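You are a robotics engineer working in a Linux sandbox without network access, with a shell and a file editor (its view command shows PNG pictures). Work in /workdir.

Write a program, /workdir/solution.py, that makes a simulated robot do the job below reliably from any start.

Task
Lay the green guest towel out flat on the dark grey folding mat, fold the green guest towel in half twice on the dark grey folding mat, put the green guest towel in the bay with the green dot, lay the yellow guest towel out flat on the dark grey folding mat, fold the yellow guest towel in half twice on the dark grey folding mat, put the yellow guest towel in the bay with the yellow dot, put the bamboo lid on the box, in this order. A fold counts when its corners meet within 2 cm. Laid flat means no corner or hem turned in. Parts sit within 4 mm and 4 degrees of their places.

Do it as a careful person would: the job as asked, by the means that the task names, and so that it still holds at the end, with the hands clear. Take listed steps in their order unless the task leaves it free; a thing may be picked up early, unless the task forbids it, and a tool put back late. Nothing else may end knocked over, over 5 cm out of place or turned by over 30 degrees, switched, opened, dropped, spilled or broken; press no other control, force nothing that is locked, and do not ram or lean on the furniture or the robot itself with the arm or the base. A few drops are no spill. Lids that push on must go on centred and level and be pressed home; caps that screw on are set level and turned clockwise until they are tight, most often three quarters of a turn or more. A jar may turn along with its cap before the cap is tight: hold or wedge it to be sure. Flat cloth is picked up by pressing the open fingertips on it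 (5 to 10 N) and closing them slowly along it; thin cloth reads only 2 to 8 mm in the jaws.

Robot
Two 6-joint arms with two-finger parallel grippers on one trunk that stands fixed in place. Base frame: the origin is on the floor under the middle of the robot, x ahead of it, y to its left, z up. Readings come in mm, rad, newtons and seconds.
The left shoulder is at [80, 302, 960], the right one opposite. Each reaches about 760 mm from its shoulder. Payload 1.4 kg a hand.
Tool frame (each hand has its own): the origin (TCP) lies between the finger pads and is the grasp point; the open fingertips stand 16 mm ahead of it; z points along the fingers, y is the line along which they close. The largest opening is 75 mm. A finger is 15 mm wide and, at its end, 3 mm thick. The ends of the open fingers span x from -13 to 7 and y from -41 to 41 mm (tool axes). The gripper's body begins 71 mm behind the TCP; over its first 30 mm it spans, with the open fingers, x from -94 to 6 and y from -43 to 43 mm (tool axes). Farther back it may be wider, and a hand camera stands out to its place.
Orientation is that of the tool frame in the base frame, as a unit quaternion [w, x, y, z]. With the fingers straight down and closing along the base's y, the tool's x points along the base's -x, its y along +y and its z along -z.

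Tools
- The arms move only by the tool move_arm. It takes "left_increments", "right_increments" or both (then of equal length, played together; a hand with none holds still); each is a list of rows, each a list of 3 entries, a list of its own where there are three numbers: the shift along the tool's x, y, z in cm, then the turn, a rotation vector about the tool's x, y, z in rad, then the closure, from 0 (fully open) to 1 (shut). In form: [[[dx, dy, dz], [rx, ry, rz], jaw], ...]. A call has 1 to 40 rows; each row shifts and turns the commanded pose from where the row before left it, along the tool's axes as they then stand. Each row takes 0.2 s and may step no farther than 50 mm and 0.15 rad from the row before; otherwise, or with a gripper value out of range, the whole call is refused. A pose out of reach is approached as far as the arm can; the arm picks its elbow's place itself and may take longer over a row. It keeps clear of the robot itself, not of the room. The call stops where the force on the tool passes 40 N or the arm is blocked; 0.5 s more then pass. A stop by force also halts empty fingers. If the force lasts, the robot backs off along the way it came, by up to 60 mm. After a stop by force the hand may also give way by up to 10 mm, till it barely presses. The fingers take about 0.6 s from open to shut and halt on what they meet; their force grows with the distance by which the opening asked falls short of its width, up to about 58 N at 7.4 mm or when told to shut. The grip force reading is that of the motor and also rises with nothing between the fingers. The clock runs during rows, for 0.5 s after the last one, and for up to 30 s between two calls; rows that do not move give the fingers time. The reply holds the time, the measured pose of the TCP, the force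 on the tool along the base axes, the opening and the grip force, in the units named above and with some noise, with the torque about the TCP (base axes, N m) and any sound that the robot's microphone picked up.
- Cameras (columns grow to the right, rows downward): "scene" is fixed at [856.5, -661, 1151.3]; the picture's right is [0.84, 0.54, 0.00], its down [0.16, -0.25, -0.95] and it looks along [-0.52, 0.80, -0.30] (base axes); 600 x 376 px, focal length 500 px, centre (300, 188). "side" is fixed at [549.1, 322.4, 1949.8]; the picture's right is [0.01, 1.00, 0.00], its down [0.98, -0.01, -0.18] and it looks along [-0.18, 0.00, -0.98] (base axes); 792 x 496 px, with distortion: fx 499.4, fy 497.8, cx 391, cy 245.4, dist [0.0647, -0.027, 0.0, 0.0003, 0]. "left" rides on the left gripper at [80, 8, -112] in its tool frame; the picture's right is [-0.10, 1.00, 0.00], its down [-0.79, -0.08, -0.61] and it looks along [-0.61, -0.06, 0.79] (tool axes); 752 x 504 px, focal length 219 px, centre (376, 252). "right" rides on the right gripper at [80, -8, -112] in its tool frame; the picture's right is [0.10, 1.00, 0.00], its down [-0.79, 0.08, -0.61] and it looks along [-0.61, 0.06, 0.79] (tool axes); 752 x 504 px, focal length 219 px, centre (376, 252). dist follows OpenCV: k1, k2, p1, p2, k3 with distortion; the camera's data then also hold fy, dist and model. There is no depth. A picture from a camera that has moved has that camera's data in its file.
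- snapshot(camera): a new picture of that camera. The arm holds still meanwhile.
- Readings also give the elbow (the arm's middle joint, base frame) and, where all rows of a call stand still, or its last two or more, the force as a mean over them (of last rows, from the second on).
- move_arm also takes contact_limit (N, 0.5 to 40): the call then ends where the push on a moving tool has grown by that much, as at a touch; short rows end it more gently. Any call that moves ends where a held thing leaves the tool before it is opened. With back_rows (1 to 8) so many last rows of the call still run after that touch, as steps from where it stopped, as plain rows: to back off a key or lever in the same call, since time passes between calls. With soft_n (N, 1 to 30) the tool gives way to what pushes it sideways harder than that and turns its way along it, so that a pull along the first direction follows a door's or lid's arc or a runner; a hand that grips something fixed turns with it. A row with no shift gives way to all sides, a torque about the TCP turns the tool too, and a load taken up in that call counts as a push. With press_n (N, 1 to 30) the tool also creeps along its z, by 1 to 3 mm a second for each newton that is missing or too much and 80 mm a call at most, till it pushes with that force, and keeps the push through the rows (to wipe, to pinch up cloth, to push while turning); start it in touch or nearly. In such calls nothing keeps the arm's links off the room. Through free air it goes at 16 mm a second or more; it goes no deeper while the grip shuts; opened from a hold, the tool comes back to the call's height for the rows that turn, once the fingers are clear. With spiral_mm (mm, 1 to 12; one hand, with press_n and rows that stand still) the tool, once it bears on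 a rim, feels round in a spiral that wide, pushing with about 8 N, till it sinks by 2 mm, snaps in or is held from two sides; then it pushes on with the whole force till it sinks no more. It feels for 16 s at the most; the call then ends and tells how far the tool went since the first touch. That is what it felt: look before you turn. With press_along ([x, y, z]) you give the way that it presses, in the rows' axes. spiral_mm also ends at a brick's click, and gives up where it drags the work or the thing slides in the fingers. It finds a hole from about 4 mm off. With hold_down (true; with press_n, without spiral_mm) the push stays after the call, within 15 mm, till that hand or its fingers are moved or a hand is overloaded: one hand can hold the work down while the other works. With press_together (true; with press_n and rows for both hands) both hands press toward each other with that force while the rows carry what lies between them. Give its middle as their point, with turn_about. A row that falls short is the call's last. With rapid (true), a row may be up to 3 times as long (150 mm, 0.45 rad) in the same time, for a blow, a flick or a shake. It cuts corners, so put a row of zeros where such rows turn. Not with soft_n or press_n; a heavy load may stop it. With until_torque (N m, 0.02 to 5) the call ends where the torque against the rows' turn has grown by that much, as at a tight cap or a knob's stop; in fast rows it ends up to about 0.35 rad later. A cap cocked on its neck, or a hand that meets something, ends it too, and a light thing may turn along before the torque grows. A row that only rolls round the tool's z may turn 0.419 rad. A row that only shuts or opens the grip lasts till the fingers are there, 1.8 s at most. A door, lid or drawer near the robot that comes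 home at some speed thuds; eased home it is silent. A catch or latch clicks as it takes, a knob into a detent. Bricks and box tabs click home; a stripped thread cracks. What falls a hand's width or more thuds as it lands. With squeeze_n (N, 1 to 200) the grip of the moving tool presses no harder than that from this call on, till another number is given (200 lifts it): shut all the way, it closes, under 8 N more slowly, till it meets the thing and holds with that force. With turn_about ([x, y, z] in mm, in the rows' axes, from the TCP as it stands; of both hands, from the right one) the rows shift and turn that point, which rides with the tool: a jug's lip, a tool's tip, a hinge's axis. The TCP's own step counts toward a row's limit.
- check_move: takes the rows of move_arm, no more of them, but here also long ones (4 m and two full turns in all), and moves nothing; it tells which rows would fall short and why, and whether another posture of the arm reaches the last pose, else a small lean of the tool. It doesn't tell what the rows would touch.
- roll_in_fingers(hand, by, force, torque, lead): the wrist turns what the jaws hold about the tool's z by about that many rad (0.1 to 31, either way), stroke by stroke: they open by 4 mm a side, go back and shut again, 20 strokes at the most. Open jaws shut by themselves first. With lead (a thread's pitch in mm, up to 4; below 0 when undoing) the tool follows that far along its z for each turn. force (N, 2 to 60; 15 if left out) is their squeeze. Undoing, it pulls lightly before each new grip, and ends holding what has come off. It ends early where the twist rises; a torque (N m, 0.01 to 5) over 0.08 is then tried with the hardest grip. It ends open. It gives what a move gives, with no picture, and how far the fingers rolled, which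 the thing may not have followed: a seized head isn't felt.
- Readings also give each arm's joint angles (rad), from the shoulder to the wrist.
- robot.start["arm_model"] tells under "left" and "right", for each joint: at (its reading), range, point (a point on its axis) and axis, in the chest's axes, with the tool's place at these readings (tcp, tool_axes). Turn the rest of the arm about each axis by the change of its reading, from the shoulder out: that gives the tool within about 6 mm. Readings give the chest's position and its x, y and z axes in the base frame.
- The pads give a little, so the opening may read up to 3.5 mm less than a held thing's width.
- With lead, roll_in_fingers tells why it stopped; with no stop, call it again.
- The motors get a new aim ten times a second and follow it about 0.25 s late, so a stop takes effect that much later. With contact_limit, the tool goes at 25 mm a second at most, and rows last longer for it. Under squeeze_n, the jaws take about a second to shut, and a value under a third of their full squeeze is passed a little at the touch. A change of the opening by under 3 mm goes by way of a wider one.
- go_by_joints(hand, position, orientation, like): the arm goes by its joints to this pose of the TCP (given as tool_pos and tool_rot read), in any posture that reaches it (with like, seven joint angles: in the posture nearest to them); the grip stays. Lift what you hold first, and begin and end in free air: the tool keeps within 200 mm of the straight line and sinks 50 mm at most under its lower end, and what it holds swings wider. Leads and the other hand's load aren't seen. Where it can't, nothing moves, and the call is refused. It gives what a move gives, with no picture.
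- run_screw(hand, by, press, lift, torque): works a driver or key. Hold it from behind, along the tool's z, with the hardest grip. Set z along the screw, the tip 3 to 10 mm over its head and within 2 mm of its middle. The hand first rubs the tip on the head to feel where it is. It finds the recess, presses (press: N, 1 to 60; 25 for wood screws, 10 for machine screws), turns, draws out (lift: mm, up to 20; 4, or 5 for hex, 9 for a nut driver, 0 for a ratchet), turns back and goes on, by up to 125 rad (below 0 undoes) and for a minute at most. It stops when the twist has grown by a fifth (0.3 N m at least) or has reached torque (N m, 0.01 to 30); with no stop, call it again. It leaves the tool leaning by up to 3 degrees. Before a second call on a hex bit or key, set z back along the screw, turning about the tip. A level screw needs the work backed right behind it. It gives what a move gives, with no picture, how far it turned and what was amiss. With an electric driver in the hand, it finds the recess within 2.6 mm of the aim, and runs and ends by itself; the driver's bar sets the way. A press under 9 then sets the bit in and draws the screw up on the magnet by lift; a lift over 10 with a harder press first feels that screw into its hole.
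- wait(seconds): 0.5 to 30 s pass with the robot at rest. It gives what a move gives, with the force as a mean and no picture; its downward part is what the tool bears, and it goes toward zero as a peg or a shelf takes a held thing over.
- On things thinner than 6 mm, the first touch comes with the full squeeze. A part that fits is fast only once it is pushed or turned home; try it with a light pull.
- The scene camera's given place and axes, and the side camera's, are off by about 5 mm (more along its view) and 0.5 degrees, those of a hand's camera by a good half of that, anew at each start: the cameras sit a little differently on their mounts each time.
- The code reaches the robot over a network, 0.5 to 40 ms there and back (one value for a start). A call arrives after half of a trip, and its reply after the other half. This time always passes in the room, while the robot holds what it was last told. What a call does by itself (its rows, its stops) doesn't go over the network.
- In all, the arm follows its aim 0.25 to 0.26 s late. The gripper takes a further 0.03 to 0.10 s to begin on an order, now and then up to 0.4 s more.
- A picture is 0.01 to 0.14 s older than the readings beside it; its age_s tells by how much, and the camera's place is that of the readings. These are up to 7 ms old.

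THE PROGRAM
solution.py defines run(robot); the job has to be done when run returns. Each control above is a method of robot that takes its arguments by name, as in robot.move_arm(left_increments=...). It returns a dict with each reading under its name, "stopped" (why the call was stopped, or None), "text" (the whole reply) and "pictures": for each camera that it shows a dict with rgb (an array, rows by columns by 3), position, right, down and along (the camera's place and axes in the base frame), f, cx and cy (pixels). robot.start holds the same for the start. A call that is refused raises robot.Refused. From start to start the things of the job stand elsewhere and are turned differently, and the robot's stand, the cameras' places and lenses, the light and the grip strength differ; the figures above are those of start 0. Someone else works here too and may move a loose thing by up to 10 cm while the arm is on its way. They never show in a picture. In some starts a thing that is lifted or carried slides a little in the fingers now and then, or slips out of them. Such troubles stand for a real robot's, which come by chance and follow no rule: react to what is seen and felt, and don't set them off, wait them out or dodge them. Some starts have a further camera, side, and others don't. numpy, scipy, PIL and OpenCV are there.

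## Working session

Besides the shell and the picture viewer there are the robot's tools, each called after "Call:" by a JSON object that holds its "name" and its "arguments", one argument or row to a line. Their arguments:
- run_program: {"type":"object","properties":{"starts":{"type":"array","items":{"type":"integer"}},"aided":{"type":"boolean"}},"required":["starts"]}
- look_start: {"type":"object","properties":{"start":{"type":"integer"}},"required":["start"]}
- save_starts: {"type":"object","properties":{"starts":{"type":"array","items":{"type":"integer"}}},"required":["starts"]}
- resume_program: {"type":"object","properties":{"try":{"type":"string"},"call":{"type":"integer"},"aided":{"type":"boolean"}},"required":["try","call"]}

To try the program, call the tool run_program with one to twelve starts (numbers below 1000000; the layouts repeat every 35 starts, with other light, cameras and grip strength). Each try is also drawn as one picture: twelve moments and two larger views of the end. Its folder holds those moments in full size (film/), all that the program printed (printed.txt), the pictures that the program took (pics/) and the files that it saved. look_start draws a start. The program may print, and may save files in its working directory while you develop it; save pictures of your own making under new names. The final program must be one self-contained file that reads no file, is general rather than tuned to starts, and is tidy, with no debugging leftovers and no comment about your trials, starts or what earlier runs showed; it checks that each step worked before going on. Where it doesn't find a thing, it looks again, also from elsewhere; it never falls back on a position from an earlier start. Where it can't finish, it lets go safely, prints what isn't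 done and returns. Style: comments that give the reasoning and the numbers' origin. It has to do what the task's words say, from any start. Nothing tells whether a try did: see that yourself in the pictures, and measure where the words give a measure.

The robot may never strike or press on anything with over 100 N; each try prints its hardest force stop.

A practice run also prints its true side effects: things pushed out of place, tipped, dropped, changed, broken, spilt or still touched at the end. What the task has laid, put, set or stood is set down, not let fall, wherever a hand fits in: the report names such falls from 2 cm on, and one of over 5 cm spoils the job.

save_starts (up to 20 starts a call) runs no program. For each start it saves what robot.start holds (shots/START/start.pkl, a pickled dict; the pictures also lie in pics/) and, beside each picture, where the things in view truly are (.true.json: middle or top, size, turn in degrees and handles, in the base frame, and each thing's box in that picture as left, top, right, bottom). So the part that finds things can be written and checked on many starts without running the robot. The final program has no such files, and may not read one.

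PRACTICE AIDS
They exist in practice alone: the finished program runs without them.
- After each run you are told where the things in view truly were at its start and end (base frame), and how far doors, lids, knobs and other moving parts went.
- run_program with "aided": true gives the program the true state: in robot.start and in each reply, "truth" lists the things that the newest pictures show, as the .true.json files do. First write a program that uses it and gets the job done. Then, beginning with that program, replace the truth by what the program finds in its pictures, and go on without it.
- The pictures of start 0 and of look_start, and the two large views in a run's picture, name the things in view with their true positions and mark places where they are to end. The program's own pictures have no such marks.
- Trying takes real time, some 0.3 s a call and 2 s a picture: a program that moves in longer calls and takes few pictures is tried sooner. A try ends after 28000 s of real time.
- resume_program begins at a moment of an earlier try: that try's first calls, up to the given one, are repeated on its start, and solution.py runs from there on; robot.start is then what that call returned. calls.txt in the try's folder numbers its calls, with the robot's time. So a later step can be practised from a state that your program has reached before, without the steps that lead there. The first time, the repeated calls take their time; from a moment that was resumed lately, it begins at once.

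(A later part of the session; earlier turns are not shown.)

```bash
cd /workdir; cat src/b_cam.py src/c_clear.py
```

```text
# ---------------------------------------------------------------------------------------------
# Pictures
# ---------------------------------------------------------------------------------------------

class View:
    """A picture and the camera that took it. log holds the logarithm of the colours: ratios of
    colours, which shading leaves alone, are differences there. Pixels hidden by the hand are NaN."""

    def __init__(self, picture):
        self.p = vec(*picture["position"])
        self.R = Rotation.from_matrix(np.array([picture["right"], picture["down"], picture["along"]]).T).as_matrix()
        self.focal = vec(picture["f"], picture.get("fy", picture["f"]))
        self.centre = vec(picture["cx"], picture["cy"]) - 0.5
        self.distortion = picture.get("dist")
        self.log = np.log(np.asarray(picture["rgb"], np.float32)[..., :3] + 4)

    def pixels(self, points):
        c = (points - self.p) @ self.R
        u = c[..., :2] / np.maximum(c[..., 2:], 1e-3)
        if self.distortion is not None:
            k1, k2, _, _, k3 = self.distortion        # the tangential terms stay below a tenth of a pixel
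            r = np.minimum((u * u).sum(-1, keepdims=True), 1.5)
            u = u * (1 + r * (k1 + r * (k2 + r * k3)))
        return np.clip(u * self.focal + self.centre, -9000, 9000)

    def sample(self, pixels):
        """Log colours at an (n, m, 2) array of pixels."""
        pixels = pixels.astype(np.float32)
        return cv2.remap(self.log, pixels[..., 0], pixels[..., 1], cv2.INTER_LINEAR, borderValue=(np.nan,) * 3)

    def moved(self, change, pivot):
        """The same picture with the camera shifted, and turned about pivot."""
        other = copy.copy(self)
        turn = rot(change[3:])
        other.p, other.R = pivot + turn @ (self.p - pivot) + change[:3], turn @ self.R
        return other

    def hide(self, hulls):
        """Blank the convex bodies with these corner points."""
        mask = np.zeros(self.log.shape[:2], np.uint8)
        for points in hulls:
            points = points[(points - self.p) @ self.R[:, 2] > 5]
            if len(points) > 2:
                cv2.fillConvexPoly(mask, cv2.convexHull(self.pixels(points).astype(np.int32)), 1)
        self.log[cv2.dilate(mask, np.ones((9, 9), np.uint8)) > 0] = np.nan


def hand_hulls(p, R, width):
    """Corner points of the two wedge-shaped fingers and of the gripper's body."""
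    wedge = vec((7, -1, 18), (-13, -1, 18), (7, 5, 18), (-13, 5, 18), (8, -1, -71), (8, 26, -60),
                (8, 26, -75), (-94, 26, -60), (-94, -1, -60)) + (0, width / 2, 0)
    body = vec(*[(x, y, z) for x in (8, -94) for y in (-46, 46) for z in (-62, -135)])
    return [points @ R.T + p for points in (wedge, wedge * (1, -1, 1), body)]


def ramp(values, low, high):
    """0 up to low, 1 from high on; low may be the greater."""
    return np.clip((values - low) / (high - low), 0, 1)


def tints(colours):
    """Lightness, and how much greener and bluer than red. Against the mat, the table is (0.5, 0.13, 0.16),
    the green towel (0, 0.22, 0), the yellow one (0.25, -0.17, -0.77) and bamboo (0.4, -0.23, -0.7)."""
    return colours.mean(-1), colours[..., 1] - colours[..., 0], colours[..., 2] - colours[..., 0]


def bamboo(colours):
    """1 for bamboo (and the yellow towel), 0 for grey, blue, green and red."""
    return ramp(colours[..., 1] - colours[..., 2], 0.03, 0.45) * ramp(tints(colours)[1], 0.2, 0.05)


def green(colours):
    _, greener, bluer = tints(colours)
    return ramp(np.minimum(greener, greener - bluer), 0.02, 0.21)


class Outline:
    """Straight edges of a known thing, sampled every 10 mm, each with the kind of edge it is."""

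    def __init__(self, lines):
        samples = []
        for a, b, kind in lines:
            a, b = vec(*a), vec(*b)
            count = max(1, int(np.linalg.norm(b - a) / 10))
            samples += [(a + (b - a) * (k + 0.5) / count, unit(b - a), kind) for k in range(count)]
        self.points, self.along, self.kinds = (np.array(column) for column in zip(*samples))

    def placed(self, p, R):
        other = copy.copy(self)
        other.points, other.along = self.points @ R.T + p, self.along @ R.T
        return other


def rectangle(half_x, half_y, z, kind):
    """Anticlockwise, so that the outside lies to the right of each edge."""
    corners = [(-half_x, -half_y, z), (half_x, -half_y, z), (half_x, half_y, z), (-half_x, half_y, z)]
    return [(corners[k - 1], corners[k], kind) for k in range(4)]


MAT_EDGE, MAT_LINE, BAMBOO_EDGE = range(3)
MAT_OUTLINE = Outline(rectangle(*MAT, 0, MAT_EDGE)
                      + [((t * MAT[0], 15 - MAT[1], 0), (t * MAT[0], MAT[1] - 15, 0), MAT_LINE) for t in (-.5, 0, .5)]
                      + [((15 - MAT[0], t * MAT[1], 0), (MAT[0] - 15, t * MAT[1], 0), MAT_LINE) for t in (-.5, 0, .5)])


def edge_strength(profiles, kinds):
    """How much each place along each profile (inside to outside) looks like its kind of edge; 1 is a clear one."""
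    def shifted(k):
        return profiles[:, 4 + k:profiles.shape[1] - 4 + k]

    def light(k):
        return shifted(k).mean(2)

    inside, outside = (shifted(-2) + shifted(-3)) / 2, (shifted(2) + shifted(3)) / 2
    change = outside - inside
    bluer, greener = change[..., 2] - change[..., 0], change[..., 1] - change[..., 0]
    grey = (np.abs(inside[..., 2] - inside[..., 0] - 0.05) < 0.25) & \
           (np.abs(inside[..., 1] - (inside[..., 0] + inside[..., 2]) / 2) < 0.12)
    # The table is lighter than the mat and some 0.15 bluer; the printed lines are a tenth lighter.
    border = (light(1) - light(-1)) / 0.2 * grey * np.clip((bluer - 0.02) / 0.06, 0, 1) * \
             (bluer < 0.45) * (greener > 0.02) * (greener < 0.35)
    line = (light(0) - np.maximum(inside.mean(2), outside.mean(2))) / 0.06 * grey * (np.abs(change).max(2) < 0.1)
    rim = (bamboo(shifted(-1)) - bamboo(shifted(1))) * 1.5 * (bamboo(inside) > 0.6) * (bamboo(outside) < 0.4)
    return np.maximum(np.nan_to_num(np.choose(kinds[:, None], [border, line, rim])), 0)


def edge_search(view, outline, pivot, reach):
    """Edge strengths up to reach pixels to either side of each sample, and how a change of the camera moves it."""
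    u = view.pixels(outline.points)
    rows, columns = view.log.shape[:2]
    seen = ((outline.points - view.p) @ view.R[:, 2] > 40) & (u > -reach).all(1) & (u < (columns + reach, rows + reach)).all(1)
    if seen.sum() < 5:
        return None
    points, along, u = outline.points[seen], outline.along[seen], u[seen]
    tangent = view.pixels(points + 5 * along) - view.pixels(points - 5 * along)
    normal = tangent[:, ::-1] * (-1, 1) / np.maximum(np.linalg.norm(tangent, axis=1), 1e-6)[:, None]
    normal[((view.pixels(points + np.cross(along, UP)) - u) * normal).sum(1) < 0] *= -1
    across = np.arange(-reach - 4, reach + 5)
    grid = (u[:, None, None] + normal[:, None, None] * across[:, None, None]
            + tangent[:, None, None] * np.linspace(-0.5, 0.5, 7)[:, None])
    profiles = view.sample(grid.reshape(len(u), -1, 2)).reshape(len(u), len(across), 7, 3).mean(2)
    slopes = np.stack([((view.moved(d, pivot).pixels(points) - u) * normal).sum(1) / d.sum()
                       for d in np.diag([0.1] * 3 + [1e-3] * 3)], 1)
    return edge_strength(profiles, outline.kinds[seen]), slopes, outline.kinds[seen]


def align(view, outline, pivot, expected, covariance):
    """The change of the camera's pose that lays the outline onto its edges in the picture.

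    Random changes drawn from the prior are scored first, in ever narrower windows, then a robust least
    squares fit finishes. Returns the change, its information matrix and the number of samples that fit.
    """
    prior, root = np.linalg.inv(covariance), np.linalg.cholesky(covariance)
    draws = np.random.default_rng(0).normal(size=(3000, 6)) @ root.T
    draws[0] = 0
    change = expected.copy()
    for reach, share, blur in ((60, 1.0, 4), (30, 0.45, 2), (14, 0.2, 1)):
        found = edge_search(view.moved(change, pivot), outline, pivot + change[:3], reach)
        if found is None:
            return expected, prior, 0
        strength, slopes, kinds = found
        strength = np.minimum(strength, 1) * np.where(kinds == MAT_LINE, 0.4, 1)[:, None]
        strength = ndimage.gaussian_filter1d(ndimage.maximum_filter1d(strength, 2 * blur + 1, axis=1), blur / 1.5, axis=1)
        places = np.clip(np.rint(share * draws @ slopes.T + reach).astype(int), 0, 2 * reach)
        off = change + share * draws - expected
        scores = strength[np.arange(len(strength)), places].sum(1) - 0.5 * ((off @ prior) * off).sum(1)
        change = change + share * draws[scores.argmax()]
    for reach in (7, 4, 3, 3):
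        found = edge_search(view.moved(change, pivot), outline, pivot + change[:3], reach)
        if found is None:
            return expected, prior, 0
        strength, slopes, _ = found
        k = strength[:, 1:-1].argmax(1) + 1
        before, peak, after = (strength[np.arange(len(k)), k + j] for j in (-1, 0, 1))
        offsets = k - reach + np.clip((before - after) / np.minimum(2 * (before + after - 2 * peak), -1e-6), -0.5, 0.5)
        trust = np.minimum(peak, 1) * (peak > 0.35) * (peak >= np.maximum(before, after))
        step = np.zeros(6)
        for _ in range(8):
            misses = offsets - slopes @ step
            weights = trust / (1 + (5 * misses / reach) ** 2) / 0.7 ** 2        # an edge is good to 0.7 px
            information = slopes.T @ (slopes * weights[:, None])
            step = np.linalg.solve(information + prior, slopes.T @ (weights * offsets) - prior @ (change - expected))
        change = np.r_[change[:3] + step[:3], rotvec(rot(step[3:]) @ rot(change[3:]))]
    return change, information + 1e-3 * prior, int(((trust > 0) & (np.abs(misses) < 1)).sum())


def placed_view(arm, view, mat):
    """The arm's view with its camera placed truly; what it shows of the mat also refines the arm's errors."""
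    pivot = arm.reading[0]
    terms = arm.error_terms(*arm.reading)
    change = terms @ arm.errors
    covariance = terms @ np.linalg.inv(arm.information) @ terms.T + np.diag(vec(1.5, 1.5, 1.5, .005, .005, .005) ** 2)
    fitted, information, view.fits = align(view, MAT_OUTLINE.placed(mat.p, mat.R), pivot, change, covariance)
    if view.fits >= 40:
        change = fitted
        arm.learn(terms, fitted, information)
    return view.moved(change, pivot)


# ---------------------------------------------------------------------------------------------
# Clearance
# ---------------------------------------------------------------------------------------------

BEAM_FRONT, BEAM_TOP = 170.0, 866.0       # the robot's own beam with its margin, as check_move reports it


class Block:
    """An upright block on the table: middle, turn, half sizes, and the height of its top."""

    def __init__(self, middle, yaw, half, top):
        self.p, self.yaw, self.R, self.half, self.top = at(middle, TABLE), yaw, rot(UP * yaw), vec(*half), top

    def local(self, points):
        return (points - self.p) @ self.R

    def point(self, x, y, z=0.0):
        return self.p + self.R @ vec(x, y, z)

    def covers(self, points, margin=0.0):
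        return (np.abs(self.local(points)[..., :2]) <= self.half + margin).all(-1)

    def corners(self):
        return np.array([self.point(*(self.half * (x, y)), z) for x in (-1, 1) for y in (-1, 1) for z in (0, self.top - TABLE)])

    def gap(self, points):
        """Distance from the nearest of the points; negative inside."""
        over = np.c_[np.abs(self.local(points)[:, :2]) - self.half, points[:, 2] - self.top]
        return float((np.linalg.norm(np.maximum(over, 0), axis=1) + np.minimum(over.max(1), 0)).min())


def hand_points(p, R, width):
    """Points on the outside of the fingers, the gripper's body and the camera."""
    t = np.linspace(0, 1, 7)[:, None]
    wedge = np.vstack([(1 - t) * (x0, 3, 16) + t * (x1, 24, -60) for x0, x1 in ((7, 7), (-3, -44), (-13, -94))])
    wedge[:, 1] += width / 2
    camera = Arm.CAMERA + vec((20, 0, 0), (0, 25, 0), (0, -25, 0), (-35, 0, 0))
    return np.vstack([wedge, wedge * (1, -1, 1), camera]) @ R.T + p


def camera_height(p, R):
    """Over the table; the camera's housing reaches some 20 mm round its middle."""
    return (p + R @ Arm.CAMERA)[2] - 20 - TABLE


def arm_balls(arm, p, R):
    """The hand, wrist and forearm as a row of balls: their middles and radii."""
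    elbow, hinge, wrist = arm.chain(p, R)[0][2:5]
    hand = vec((-3, 0, 0), (-20, 0, -35), (-15, 20, -75), (-15, -20, -75), (-68, 20, -75), (-68, -20, -75),
               (-44, 0, -125), (30, 0, -112), Arm.CAMERA) @ R.T + p
    forearm = [hinge + (elbow - hinge) * t for t in (0, 0.3, 0.6)]
    return np.vstack([hand, wrist, forearm]), vec(25, 38, 38, 38, 38, 38, 38, 15, 25, 48, 48, 40, 40)


def arms_gap(first, second):
    """Free distance between two sets of balls."""
    return float((np.linalg.norm(first[0][:, None] - second[0], axis=2) - first[1][:, None] - second[1]).min())


def clears_beam(p, R, width):
    points = hand_points(p, R, width)
    return not ((points[:, 0] < BEAM_FRONT) & (points[:, 2] < BEAM_TOP)).any()


def touching(spot, R, height=0.0):
    """The TCP's place when the fingertips are this high over a spot of the table."""
    return at(spot, TABLE + height) - R[:, 2] * TIP


def can_stand(arm, p, R, blocks, width, push=0.0):
    """Whether the hand reaches this pose and the one 25 mm over it, clear of the beam and the blocks."""
    error = arm.tool_error(p, R)
    return (all(arm.chain(*nudged(p + UP * rise, R, -error))[2] > 0.1 for rise in (0, 25))
            and all(block.gap(hand_points(p, R, width)) > 4 for block in blocks)
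            and clears_beam(*arm.command_for(p, R, push), width))


def level_lean(arm, spot, yaw, blocks, width, lean=0.0, height=0.0):
    """The lean, as near to the given one as can be, with which both fingertips stand on a spot; else None.

    The hand leans about its closing line only, which keeps the tips level. Past 0.75 rad the camera would
    come down on the table.
    """
    leans = sorted(np.arange(-0.45, 0.76, 0.075), key=lambda angle: abs(angle - lean))
    for angle in leans:
        R = facing(yaw, angle)
        p = touching(spot, R, height)
        if arm.chain(p, R)[2] > 0 and can_stand(arm, p, R, blocks, width, PINCH_PUSH):
            return angle
    return None


# ---------------------------------------------------------------------------------------------
# Moving
# ---------------------------------------------------------------------------------------------

class Way:
    """A waypoint. What is left out stays as it was; width is the opening in mm, push in N."""

    def __init__(self, p=None, R=None, width=None, push=None):
        self.p, self.R, self.width, self.push = p, R, width, push

    def after(self, last):
        return Way(*(old if new is None else new for new, old in zip(vars(self).values(), vars(last).values())))

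    def toward(self, end, t):
        return Way(self.p + (end.p - self.p) * t, self.R @ rot(rotvec(self.R.T @ end.R) * t),
                   self.width + (end.width - self.width) * t, self.push + (end.push - self.push) * t)


class Body:
    """Moves both arms along waypoints given as true poses, and takes their pictures."""

    def __init__(self, robot):
        self.robot = robot
        self.reply = robot.start
        self.left, self.right = self.arms = [Arm(name, robot.start) for name in HANDS]
        self.blocks = []

    def other(self, arm):
        return self.right if arm is self.left else self.left

    def plan(self, ways, step=45.0, rows=1):
        """One pose per row for each arm; each leg takes at least so many rows (0.2 s each) of at most step mm."""
        ways = {arm: way if isinstance(way, list) else [way] for arm, way in ways.items()}
        paths = {arm: [Way(*arm.goal, OPEN * (1 - arm.jaw), arm.push)] for arm in ways}
        for leg in range(max(map(len, ways.values()))):
            ends = {arm: (way[leg] if leg < len(way) else Way()).after(paths[arm][-1]) for arm, way in ways.items()}
            count = int(np.ceil(max(max(rows, np.linalg.norm(end.p - paths[arm][-1].p) / step,
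                                        np.linalg.norm(rotvec(paths[arm][-1].R.T @ end.R)) / 0.135)
                                    for arm, end in ends.items())))
            for arm, end in ends.items():
                paths[arm] += [paths[arm][-1].toward(end, (k + 1) / count) for k in range(count)]
        for arm, path in paths.items():
            for way in path[1:]:
                way.R = arm.leaned(way.p, way.R, room=0.05)
            gaps = [min([camera_height(way.p, way.R)] + [block.gap(hand_points(way.p, way.R, way.width))
                                                         for block in self.blocks]) for way in path]
            if min(gaps[1:]) < min(0, gaps[0] - 1):
                raise Trouble(f"the {arm.name} hand would hit something")
        gaps = [arms_gap(*(arm_balls(arm, paths[arm][k].p, paths[arm][k].R) if arm in paths else arm_balls(arm, *arm.goal)
                           for arm in self.arms)) for k in range(len(next(iter(paths.values()))))]
        if min(gaps[1:]) < min(-8, gaps[0] - 1):        # the balls are some 10 mm too large between them
            raise Trouble("the arms would meet")
        return paths

    def move(self, ways, step=45.0, rows=1, rest=0, **options):
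        """ways: {arm: Way or list of Ways}, played together; rest rows follow for the arms to come to a stand."""
        paths = self.plan(ways, step, rows)
        commands = {}
        for arm, path in paths.items():
            if np.linalg.norm(path[-1].p - path[0].p) > 100:
                arm.trim = np.zeros(6)
            commands[arm] = [Way(*arm.command, path[0].width, 0)]
            commands[arm] += [Way(*arm.command_for(way.p, way.R, way.push), way.width, 0) for way in path[1:]]
        self.play(commands, rest, options)
        for arm, path in paths.items():
            arm.goal, arm.push = (path[-1].p, path[-1].R), path[-1].push

    def settle(self, arms, tolerance=1.5):
        """Friction leaves a hand up to a centimetre off its goal: add what is missing to the command."""
        for _ in range(5):
            misses = {arm: np.r_[arm.goal[0] - arm.pose[0], rotvec(arm.goal[1] @ arm.pose[1].T)] for arm in arms}
            misses = {arm: miss for arm, miss in misses.items()
                      if np.linalg.norm(miss[:3]) > tolerance or np.linalg.norm(miss[3:]) > 0.015 * tolerance}
            if not misses:
                return
            for arm, miss in misses.items():
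                arm.trim = np.clip(arm.trim + miss, *np.outer((-1, 1), (30, 30, 30, 0.1, 0.1, 0.1)))
            self.move({arm: Way() for arm in misses})

    def play(self, commands, rest, options):
        """Send commanded poses as rows, split where they exceed a row's 50 mm or 0.15 rad."""
        rows = {arm: [] for arm in commands}
        for k in range(1, len(next(iter(commands.values())))):
            legs = {arm: path[k - 1:k + 1] for arm, path in commands.items()}
            parts = int(np.ceil(max(max(np.linalg.norm(b.p - a.p) / 49.5, np.linalg.norm(rotvec(a.R.T @ b.R)) / 0.148, 1)
                                    for a, b in legs.values())))
            for arm, (a, b) in legs.items():
                for part in range(parts):
                    here, there = a.toward(b, part / parts), a.toward(b, (part + 1) / parts)
                    rows[arm].append([(here.R.T @ (there.p - here.p) / 10).tolist(), rotvec(here.R.T @ there.R).tolist(),
                                      float(np.clip(1 - there.width / OPEN, 0, 1))])
        for arm in rows:
            rows[arm] += [[[0, 0, 0], [0, 0, 0], rows[arm][-1][2]]] * rest
        for first in range(0, len(next(iter(rows.values()))), 40):
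            self.call("move_arm", **{arm.name + "_increments": r[first:first + 40] for arm, r in rows.items()}, **options)
            for arm in rows:
                arm.jaw = rows[arm][first:first + 40][-1][2]
            why = self.reply["stopped"] or ("as far as the arm can" in self.reply["text"] and "out of reach")
            if why:
                self.call("move_arm", **{arm.name + "_increments": [[[0, 0, 0], [0, 0, 0], arm.jaw]] * 2 for arm in rows})
                for arm in rows:
                    arm.resync()
                raise Trouble(f"a move ended early: {why}")
        for arm, path in commands.items():
            arm.command = path[-1].p, path[-1].R

    def call(self, control, **arguments):
        try:
            self.reply = getattr(self.robot, control)(**arguments)
        except self.robot.Refused as refusal:
            raise Trouble(f"refused: {refusal}") from None
        for arm in self.arms:
            arm.read(self.reply)

    def hand_view(self, arm, picture=None):
        """A picture of the arm's camera, with its own hand and the other arm blanked."""
        view = View(picture or self.robot.snapshot(camera=arm.name)["pictures"][arm.name])
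        other = self.other(arm)
        corners = np.vstack([np.eye(3), -np.eye(3)]) * 1.4
        view.hide(hand_hulls(*arm.reading, arm.width) + hand_hulls(*other.reading, other.width)
                  + [middle + radius * corners for middle, radius in zip(*arm_balls(other, *other.reading))])
        return view
```

```bash
cd /workdir; cat src/d_find.py src/e_cloth.py src/f_look.py
```

```text
# ---------------------------------------------------------------------------------------------
# Finding things
# ---------------------------------------------------------------------------------------------

class Map:
    """A square-celled grid on a level plane; rows run along the block's x, columns along its y."""

    def __init__(self, block, cell):
        self.block, self.cell = block, cell
        x, y = (np.arange(-half, half + cell / 2, cell) for half in block.half)
        self.points = at(block.p, block.top) + x[:, None, None] * block.R[:, 0] + y[:, None] * block.R[:, 1]

    def colours(self, view):
        return view.sample(view.pixels(self.points))

    def place(self, cells):
        """Base-frame points of (row, column) pairs."""
        return self.points[0, 0] + self.cell * np.asarray(cells, float) @ self.block.R[:, :2].T

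    def cells(self, points):
        return (points - self.points[0, 0]) @ self.block.R[:, :2] / self.cell

    def read(self, image, points):
        return ndimage.map_coordinates(image, np.moveaxis(self.cells(points), -1, 0), order=1, mode="nearest")


def best_rectangle(grid, inside, around, half, yaws, band=25.0):
    """The rectangle that gathers the most of inside within it and of around in a band round it."""
    reach = int((np.hypot(*half) + band) / grid.cell) + 1
    cells = np.mgrid[-reach:reach + 1, -reach:reach + 1].transpose(1, 2, 0) * grid.cell
    best = -np.inf, None, None
    for yaw in yaws:
        beyond = (np.abs(cells @ (grid.block.R.T @ rot(UP * yaw))[:2, :2]) - half).max(2)
        within = ramp(beyond, grid.cell / 2, -grid.cell / 2)
        score = sum(cv2.filter2D(np.float32(image), -1, np.float32(weights), borderType=cv2.BORDER_CONSTANT)
                    for image, weights in ((inside, within), (around, ramp(beyond - band, grid.cell / 2, -grid.cell / 2) - within))) / within.sum()
        if score.max() > best[0]:
            best = float(score.max()), grid.points.reshape(-1, 3)[score.argmax()], yaw
    return best


def shifted(image, offset):
    """The image as seen from offset (rows, columns) further on."""
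    return cv2.warpAffine(image, vec((1, 0, -offset[1]), (0, 1, -offset[0])), image.shape[1::-1], borderValue=(np.nan,) * 3)


def find_mat(views):
    """The mat's rough pose, and the share of its border that supports it.

    A hand camera's place is not yet known to better than 25 mm on the table, so each edge may be that far off.
    """
    grid = Map(Block(vec(450, 50), 0, (450, 700), TABLE), 4.0)
    count = 24
    evidence = np.zeros((count,) + grid.points.shape[:2], np.float32)
    for view in views:
        colours = cv2.GaussianBlur(grid.colours(view), (3, 3), 0.6)
        for k in range(count):
            step = heading(2 * np.pi * k / count)[:2]
            inside = shifted(colours, -2 * step)
            light, greener, bluer = tints(shifted(colours, 2 * step) - inside)
            edge = ramp(light, 0.1, 0.25) * ramp(greener, 0.03, 0.08) * ramp(bluer, 0.04, 0.1) * (bluer < 0.3)
            edge = np.nan_to_num(edge * (np.abs(tints(inside)[2] - 0.05) < 0.2) * (np.abs(tints(inside)[1] - 0.03) < 0.13))
            straight = np.nan_to_num(np.mean([shifted(edge, step[::-1] * (t, -t)) for t in range(-6, 7, 2)], 0)) ** 2
            evidence[k] += cv2.GaussianBlur(cv2.dilate(straight, np.ones((5, 5))), (0, 0), 3) / len(views)
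    evidence = np.sqrt(evidence)
    best = 0, None
    for yaw in np.radians(np.arange(-75, 76, 1.5)):
        outline = Outline(rectangle(*MAT, 0, MAT_EDGE)).placed(np.zeros(3), rot(UP * yaw))
        score = np.mean([np.nan_to_num(shifted(evidence[round(bearing(np.cross(along, UP)) * count / (2 * np.pi)) % count],
                                               np.rint(point[:2] / grid.cell)))
                         for point, along in zip(outline.points[1::3], outline.along[1::3])], 0)
        if score.max() > best[0]:
            best = float(score.max()), Block(grid.points.reshape(-1, 3)[score.argmax()], yaw, MAT, TABLE)
    return best[::-1]


def seen_by_all(grid, views, likeness):
    """The least likeness over the views that show a cell; NaN where none does."""
    return np.fmin.reduce([likeness(cv2.GaussianBlur(grid.colours(view), (3, 3), 0.6)) for view in views])


def find_case(views, area, top, without=()):
    """The rough pose of a bamboo rectangle of the box's size, and its score (1 at best)."""
    grid = Map(Block(area.p, area.yaw, area.half, top), 4.0)
    wood = seen_by_all(grid, views, lambda colours: np.maximum(bamboo(colours), 0.6 * green(colours)))
    inside, around = np.nan_to_num(2 * wood - 1), np.nan_to_num(0.5 - wood)
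    for block in without:
        inside[block.covers(grid.points, -20)] = -1
    score, middle, yaw = best_rectangle(grid, inside, around, CASE, area.yaw + np.radians(np.arange(-90, 90, 3)))
    return Block(middle, yaw, CASE, top), score


def refine_case(views, case, foot, spread=10.0):
    """Fit the outline of the box or the lid to its edges. Returns it with its uncertainty in mm.

    A side that faces the camera ends at its foot, one that faces away at its top.
    """
    covariance = np.diag(vec(spread, spread, 0.01, 1e-4, 1e-4, spread / 200) ** 2)
    for view in views:
        eye = case.local(view.p)
        lines = []
        for a, b, kind in rectangle(*case.half, 0, BAMBOO_EDGE):
            faces = np.cross(np.subtract(b, a), UP) @ (eye - a) > 0
            lines.append((at(a, (foot if faces else case.top) - TABLE), at(b, (foot if faces else case.top) - TABLE), kind))
        change, information, fits = align(view, Outline(lines).placed(case.p, case.R), case.p, np.zeros(6), covariance)
        if fits >= 12:
            case = Block(case.p - change[:3], case.yaw - change[5], case.half, case.top)
            # Views differ by about a millimetre, however many edges they show.
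            blur = np.diag(vec(1, 1, 1, 0.004, 0.004, 0.004) ** 2)
            covariance = np.linalg.inv(np.linalg.inv(covariance) + np.linalg.inv(np.linalg.inv(information) + blur))
    return case, float(np.sqrt(np.linalg.eigvalsh(covariance[:2, :2]).max()))


def green_dots(views, case):
    """How much of a green dot shows in the middle of either half of a case, from -x to +x."""
    dots = []
    for x in (-BAY, BAY):
        grid = Map(Block(case.point(x, 0), case.yaw, (45, 45), BOX_FLOOR), 3.0)
        dots.append(max(np.nansum(green(grid.colours(view))) * 9 / (np.pi * 25 ** 2) for view in views))
    return dots


# ---------------------------------------------------------------------------------------------
# The towel's outline
# ---------------------------------------------------------------------------------------------

SPACING = 2.0       # mm between the points of an outline


def line_through(points):
    """A point and the direction of the best line, pointing from the first point to the last, and the scatter."""
    middle = points.mean(0)
    _, spread, axes = np.linalg.svd(points - middle, full_matrices=False)
    return middle, axes[0] * np.sign(axes[0] @ (points[-1] - points[0])), spread[1] / np.sqrt(len(points))


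def crossing(first, second):
    (p, d), (q, e) = first[:2], second[:2]
    return p + d * np.cross(q - p, e)[2] / np.cross(d, e)[2]


class Corner:
    """A point of the outline that juts out: one of the towel's own corners, or just the end of a fold."""

    def __init__(self, shape, index, reach):
        self.index = index
        sides = [line_through(shape.at(index + way * np.arange(3, max(7, min(20, room - 2)))))
                 for way, room in zip((-1, 1), reach)]
        self.angle = float(np.arccos(np.clip(sides[0][1] @ sides[1][1], -1, 1)))
        self.inward = unit(sides[0][1] + sides[1][1])
        self.tip = crossing(*sides) if 0.3 < self.angle < 2.8 else shape.at(index)
        self.blunt = float(np.linalg.norm(shape.at(index + np.arange(-5, 6)) - self.tip, axis=1).min())
        if self.blunt > 8:
            self.tip = shape.at(index)
        self.wavy = max(side[2] for side in sides)
        fan = np.array([self.tip + rot(UP * turn * self.angle) @ self.inward * radius
                        for radius in (14, 20, 26, 32, 38, 44) for turn in (-0.25, -0.12, 0, 0.12, 0.25)])
        self.shading = float(np.std(shape.grid.read(shape.light, fan)))
        self.hidden = bool(shape.grid.read(shape.near_unseen, self.tip[None])[0] > 0.5)
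        self.odds = (np.exp(-((self.angle - 1.53) / 0.45) ** 2 - (self.blunt / 6) ** 2 - (self.wavy / 1.5) ** 2
                            - (self.shading / 0.15) ** 2) * (0.2 if self.hidden else 1))


class Shape:
    """A towel as seen from above: its outline, anticlockwise, and the corners of that."""

    def __init__(self, grid, cover, light):
        self.grid, self.light = grid, light
        self.near_unseen = np.float32(ndimage.binary_dilation(np.isnan(cover), iterations=int(10 / grid.cell)))
        cover = cv2.GaussianBlur(np.nan_to_num(cover), (0, 0), 1.2 / grid.cell)
        labels, count = ndimage.label(ndimage.binary_opening(cover > 0.5, iterations=2))
        sizes = np.bincount(labels.ravel())[1:] * grid.cell ** 2
        if not count or sizes.max() < 5000:
            raise Trouble("the towel is not in sight")
        self.mask = ndimage.binary_fill_holes(ndimage.binary_dilation(labels == sizes.argmax() + 1, iterations=3)
                                              & (cover > 0.5))
        self.area = self.mask.sum() * grid.cell ** 2
        self.middle = at(grid.place(ndimage.center_of_mass(self.mask)), TABLE)
        contours = cv2.findContours(np.uint8(self.mask), cv2.RETR_EXTERNAL, cv2.CHAIN_APPROX_NONE)[0]
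        points = grid.place(max(contours, key=len)[:, 0, ::-1])
        points[:, 2] = TABLE
        points = ndimage.gaussian_filter1d(points, 1.5 / grid.cell, axis=0, mode="wrap")
        if np.cross(points - self.middle, np.roll(points, -1, 0) - self.middle)[:, 2].sum() < 0:
            points = points[::-1]
        way = np.r_[0, np.cumsum(np.linalg.norm(np.roll(points, -1, 0) - points, axis=1))]
        self.outline = np.array([np.interp(np.arange(0, way[-1], SPACING), way[:-1], column, period=way[-1])
                                 for column in points.T]).T
        self.whole = grid.read(self.near_unseen, self.outline).mean() < 0.02
        self.turn = self.turning(8)
        peaks = np.flatnonzero((np.abs(self.turn) > 0.55)
                               & (np.abs(self.turn) == ndimage.maximum_filter1d(np.abs(self.turn), 13, mode="wrap")))
        gaps = (np.roll(peaks, -1) - peaks - 1) % len(self.outline) + 1
        self.corners = [Corner(self, peak, (gaps[k - 1], gaps[k])) for k, peak in enumerate(peaks) if self.turn[peak] > 0]

    def at(self, index):
        return self.outline[index % len(self.outline)]

    def turning(self, reach):
        before = self.outline - np.roll(self.outline, reach, 0)
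        after = np.roll(self.outline, -reach, 0) - self.outline
        return np.arctan2(np.cross(before, after)[:, 2], (before * after).sum(1))

    def square(self):
        """The four corners, anticlockwise, if the towel lies open with none turned in; else None."""
        corners = sorted(sorted(self.corners, key=lambda corner: -corner.odds)[:4], key=lambda corner: corner.index)
        if len(corners) < 4 or not self.whole or any(abs(c.angle - np.pi / 2) > 0.5 or c.blunt > 7 for c in corners):
            return None
        tips = np.array([corner.tip for corner in corners])
        sides = np.linalg.norm(tips - np.roll(tips, 1, 0), axis=1)
        spanned = np.cross(tips[2] - tips[0], tips[3] - tips[1])[2] / 2
        return tips if sides.min() > 0.75 * TOWEL and sides.max() < 1.08 * TOWEL and abs(self.area / spanned - 1) < 0.08 else None

    def hem(self, corner, way):
        """How many points the outline runs on from a corner (way: +1 or -1) without a kink."""
        count = 12
        while count * SPACING < TOWEL and abs(self.turn[(corner.index + way * count) % len(self.turn)]) < 0.5:
            count += 1
        return count


def towel_shape(views, colour, area, blocks):
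    """The outline of the towel of that colour within an area of the table. What lies higher seems to shift from
    view to view, so only what all views take for towel counts."""
    grid = Map(Block(area.p, area.yaw, area.half, TABLE + 5), 1.25)
    covers, lights = [], []
    for view in views:
        view = copy.copy(view)
        view.log = view.log.copy()
        view.hide([block.corners() for block in blocks])
        colours = grid.colours(view)
        light, greener, bluer = tints(colours)
        grey = (np.abs(greener - 0.03) < 0.1) & (np.abs(bluer - 0.05) < 0.15) & (light < np.nanmedian(light) + 0.1)
        if grey.sum() > 2000:
            colours = colours - np.median(colours[grey], 0)       # the mat sets the white balance
        covers.append(green(colours) if colour == "green" else ramp(colours[..., 1] - colours[..., 2], 0.1, 0.6))
        lights.append(colours.mean(2))
    seen = np.maximum(np.isfinite(lights).sum(0), 1)
    return Shape(grid, np.fmin.reduce(covers), np.nansum(lights, 0) / seen)


# ---------------------------------------------------------------------------------------------
# Looking round
# ---------------------------------------------------------------------------------------------

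class Watcher(Body):
    """Knows where the mat, the box, the lid and the towels are."""

    def __init__(self, robot):
        super().__init__(robot)
        self.mat = self.work = self.box = self.lid = None
        self.places = {}

    def look(self, arm):
        return placed_view(arm, self.hand_view(arm), self.mat)

    def get_bearings(self):
        """Find the mat, calibrate both arms on it, and find the box, the lid and the towels."""
        views = [self.hand_view(self.arms[HANDS.index(name)], picture) if name in HANDS else View(picture)
                 for name, picture in self.robot.start["pictures"].items()]
        for x, y, yaw in ((280, 200, -0.2), (280, 320, 0.5), (330, 130, -0.6)):
            self.move({arm: Way(p := vec(x, y * arm.side, 1020), arm.downward(p, yaw * arm.side, 0.3), OPEN)
                       for arm in self.arms}, rest=1)
            views += [self.hand_view(arm) for arm in self.arms]
            self.mat, support = find_mat(views)
            if support > 0.3:
                break
        else:
            raise Trouble("the mat was not found")
        self.work = self.choose_work()
        views = self.survey(self.work.p)
        # Unlike postures let the errors of the single joints be told apart.
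        for x, y, z, yaw, lean in ((-70, 130, 150, -1.3, 0.1), (30, 120, 190, -0.7, 0.5), (40, 160, 150, 0.3, 0.45),
                                   (-110, 230, 260, 0.3, 0.15)):
            self.move({arm: Way(p := arm.nearer(self.work.point(x, y * arm.side, z), 0.6),
                                arm.downward(p, self.work.yaw + yaw * arm.side, lean)) for arm in self.arms}, rest=1)
            views += [self.look(arm) for arm in self.arms]
        self.find_box_and_lid(views)
        self.work = self.choose_work()
        self.places = {colour: towel_shape(views[:2], colour, self.around_mat(), self.blocks).middle for colour in COLOURS}

    def around_mat(self):
        return Block(self.mat.p, self.mat.yaw, self.mat.half + (110, 90), TABLE)

    def choose_work(self):
        """The square of the mat where each hand best reaches its side of a towel, with room left for the other towel."""
        def cost(square):
            reach = max(dist(square.point(x, 100 * arm.side), arm.foot) for arm in self.arms for x in (-100, 100))
            near = square.corners()[:, 0].min()
            tight = sum(max(0, 60 - block.gap(square.corners())) for block in self.blocks)
            return reach + 2 * max(0, 295 - near) + tight + 2 * max(0, 45 - self.mat.local(square.p)[1]) * (reach < 600)

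        return min((Block(self.mat.point(x, y), self.mat.yaw + turn, (TOWEL / 2, TOWEL / 2), TABLE)
                    for x in range(-40, 41, 10) for y in range(-105, 106, 15) for turn in (0, -np.pi / 2, np.pi / 2)), key=cost)

    def find_box_and_lid(self, views):
        """Both are bamboo rectangles of one size; the box is the one with a green dot on its floor."""
        area = Block(self.mat.p, self.mat.yaw, self.mat.half + (200, 400), TABLE)
        first = find_case(views, area, TABLE + 35, [self.mat])[0]
        cases = [first, find_case(views, area, TABLE + 35, [self.mat, first])[0]]
        cases.sort(key=lambda case: -max(green_dots(views, case)))
        self.set_box(views, cases[0], 20)
        self.set_lid(views, cases[1], 15)

    def set_box(self, views, guess, spread):
        box, doubt = refine_case(views, Block(guess.p, guess.yaw, CASE, BOX_TOP), TABLE, spread)
        dots = green_dots(views, box)
        if max(dots) < 0.3:
            raise Trouble("the box with its dots was not found")
        self.box = Block(box.p, box.yaw + np.pi * (dots[1] > dots[0]), CASE, BOX_TOP)        # green lies toward -x
        self.blocks = [block for block in (self.box, self.lid) if block]
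        return doubt

    def set_lid(self, views, guess, spread):
        self.lid, doubt = refine_case(views, Block(guess.p, guess.yaw, CASE, LID_TOP), LID_TOP - 6, spread)
        self.blocks = [self.box, self.lid]
        return doubt

    def survey(self, target, turn=0.0):
        """A picture by each hand from 420 mm up, which shows 190 mm round the target short of the fingers."""
        ways = {}
        for arm in self.arms:
            yaw = self.work.yaw + turn - 0.2 * arm.side
            p = at(target, 1045) - 92 * heading(yaw) + 110 * arm.side * heading(self.work.yaw + np.pi / 2)
            p = arm.nearer(vec(max(p[0], 270), p[1], p[2]), 0.45)
            ways[arm] = Way(p, arm.downward(p, yaw, 0.3), OPEN, 0)
        self.travel(ways)
        return [self.look(arm) for arm in self.arms]

    def travel(self, ways):
        """Go to these poses through free air: at once if the arms pass each other, else one makes way first."""
        rest = {arm: Way(p := vec(270, 340 * arm.side, 1000), arm.downward(p, 0, 0.2)) for arm in self.arms}
        high = {arm: Way(at(arm.goal[0], max(arm.goal[0][2], 880))) for arm in self.arms}
        routes = [{arm: [ways.get(arm, Way())] for arm in self.arms}]
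        routes += [{arm: [high[arm], ways.get(arm, Way())] for arm in self.arms}]
        routes += [{arm: [high[arm], Way(), ways.get(arm, Way()), Way()], self.other(arm):
                    [high[self.other(arm)], rest[self.other(arm)], Way(), ways.get(self.other(arm), Way())]} for arm in self.arms]
        for route in routes:
            try:
                self.plan(route)
            except Trouble:
                continue
            return self.move(route, rest=1)
        raise Trouble("no free way for the arms")

    def towel(self, colour):
        """The towel's outline. If part of it is hidden, it is looked at from elsewhere as well."""
        views, shape = [], None
        for turn, fallback in ((0, self.places[colour]), (0.35, self.mat.point(0, 130)), (-0.35, self.mat.point(0, -130))):
            views += self.survey(shape.middle if shape else fallback, turn)
            try:
                shape = towel_shape(views, colour, self.around_mat(), self.blocks)
            except Trouble:
                continue
            self.places[colour] = shape.middle
            if shape.whole or turn:
                return shape
        raise Trouble(f"the {colour} towel was not found")
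```

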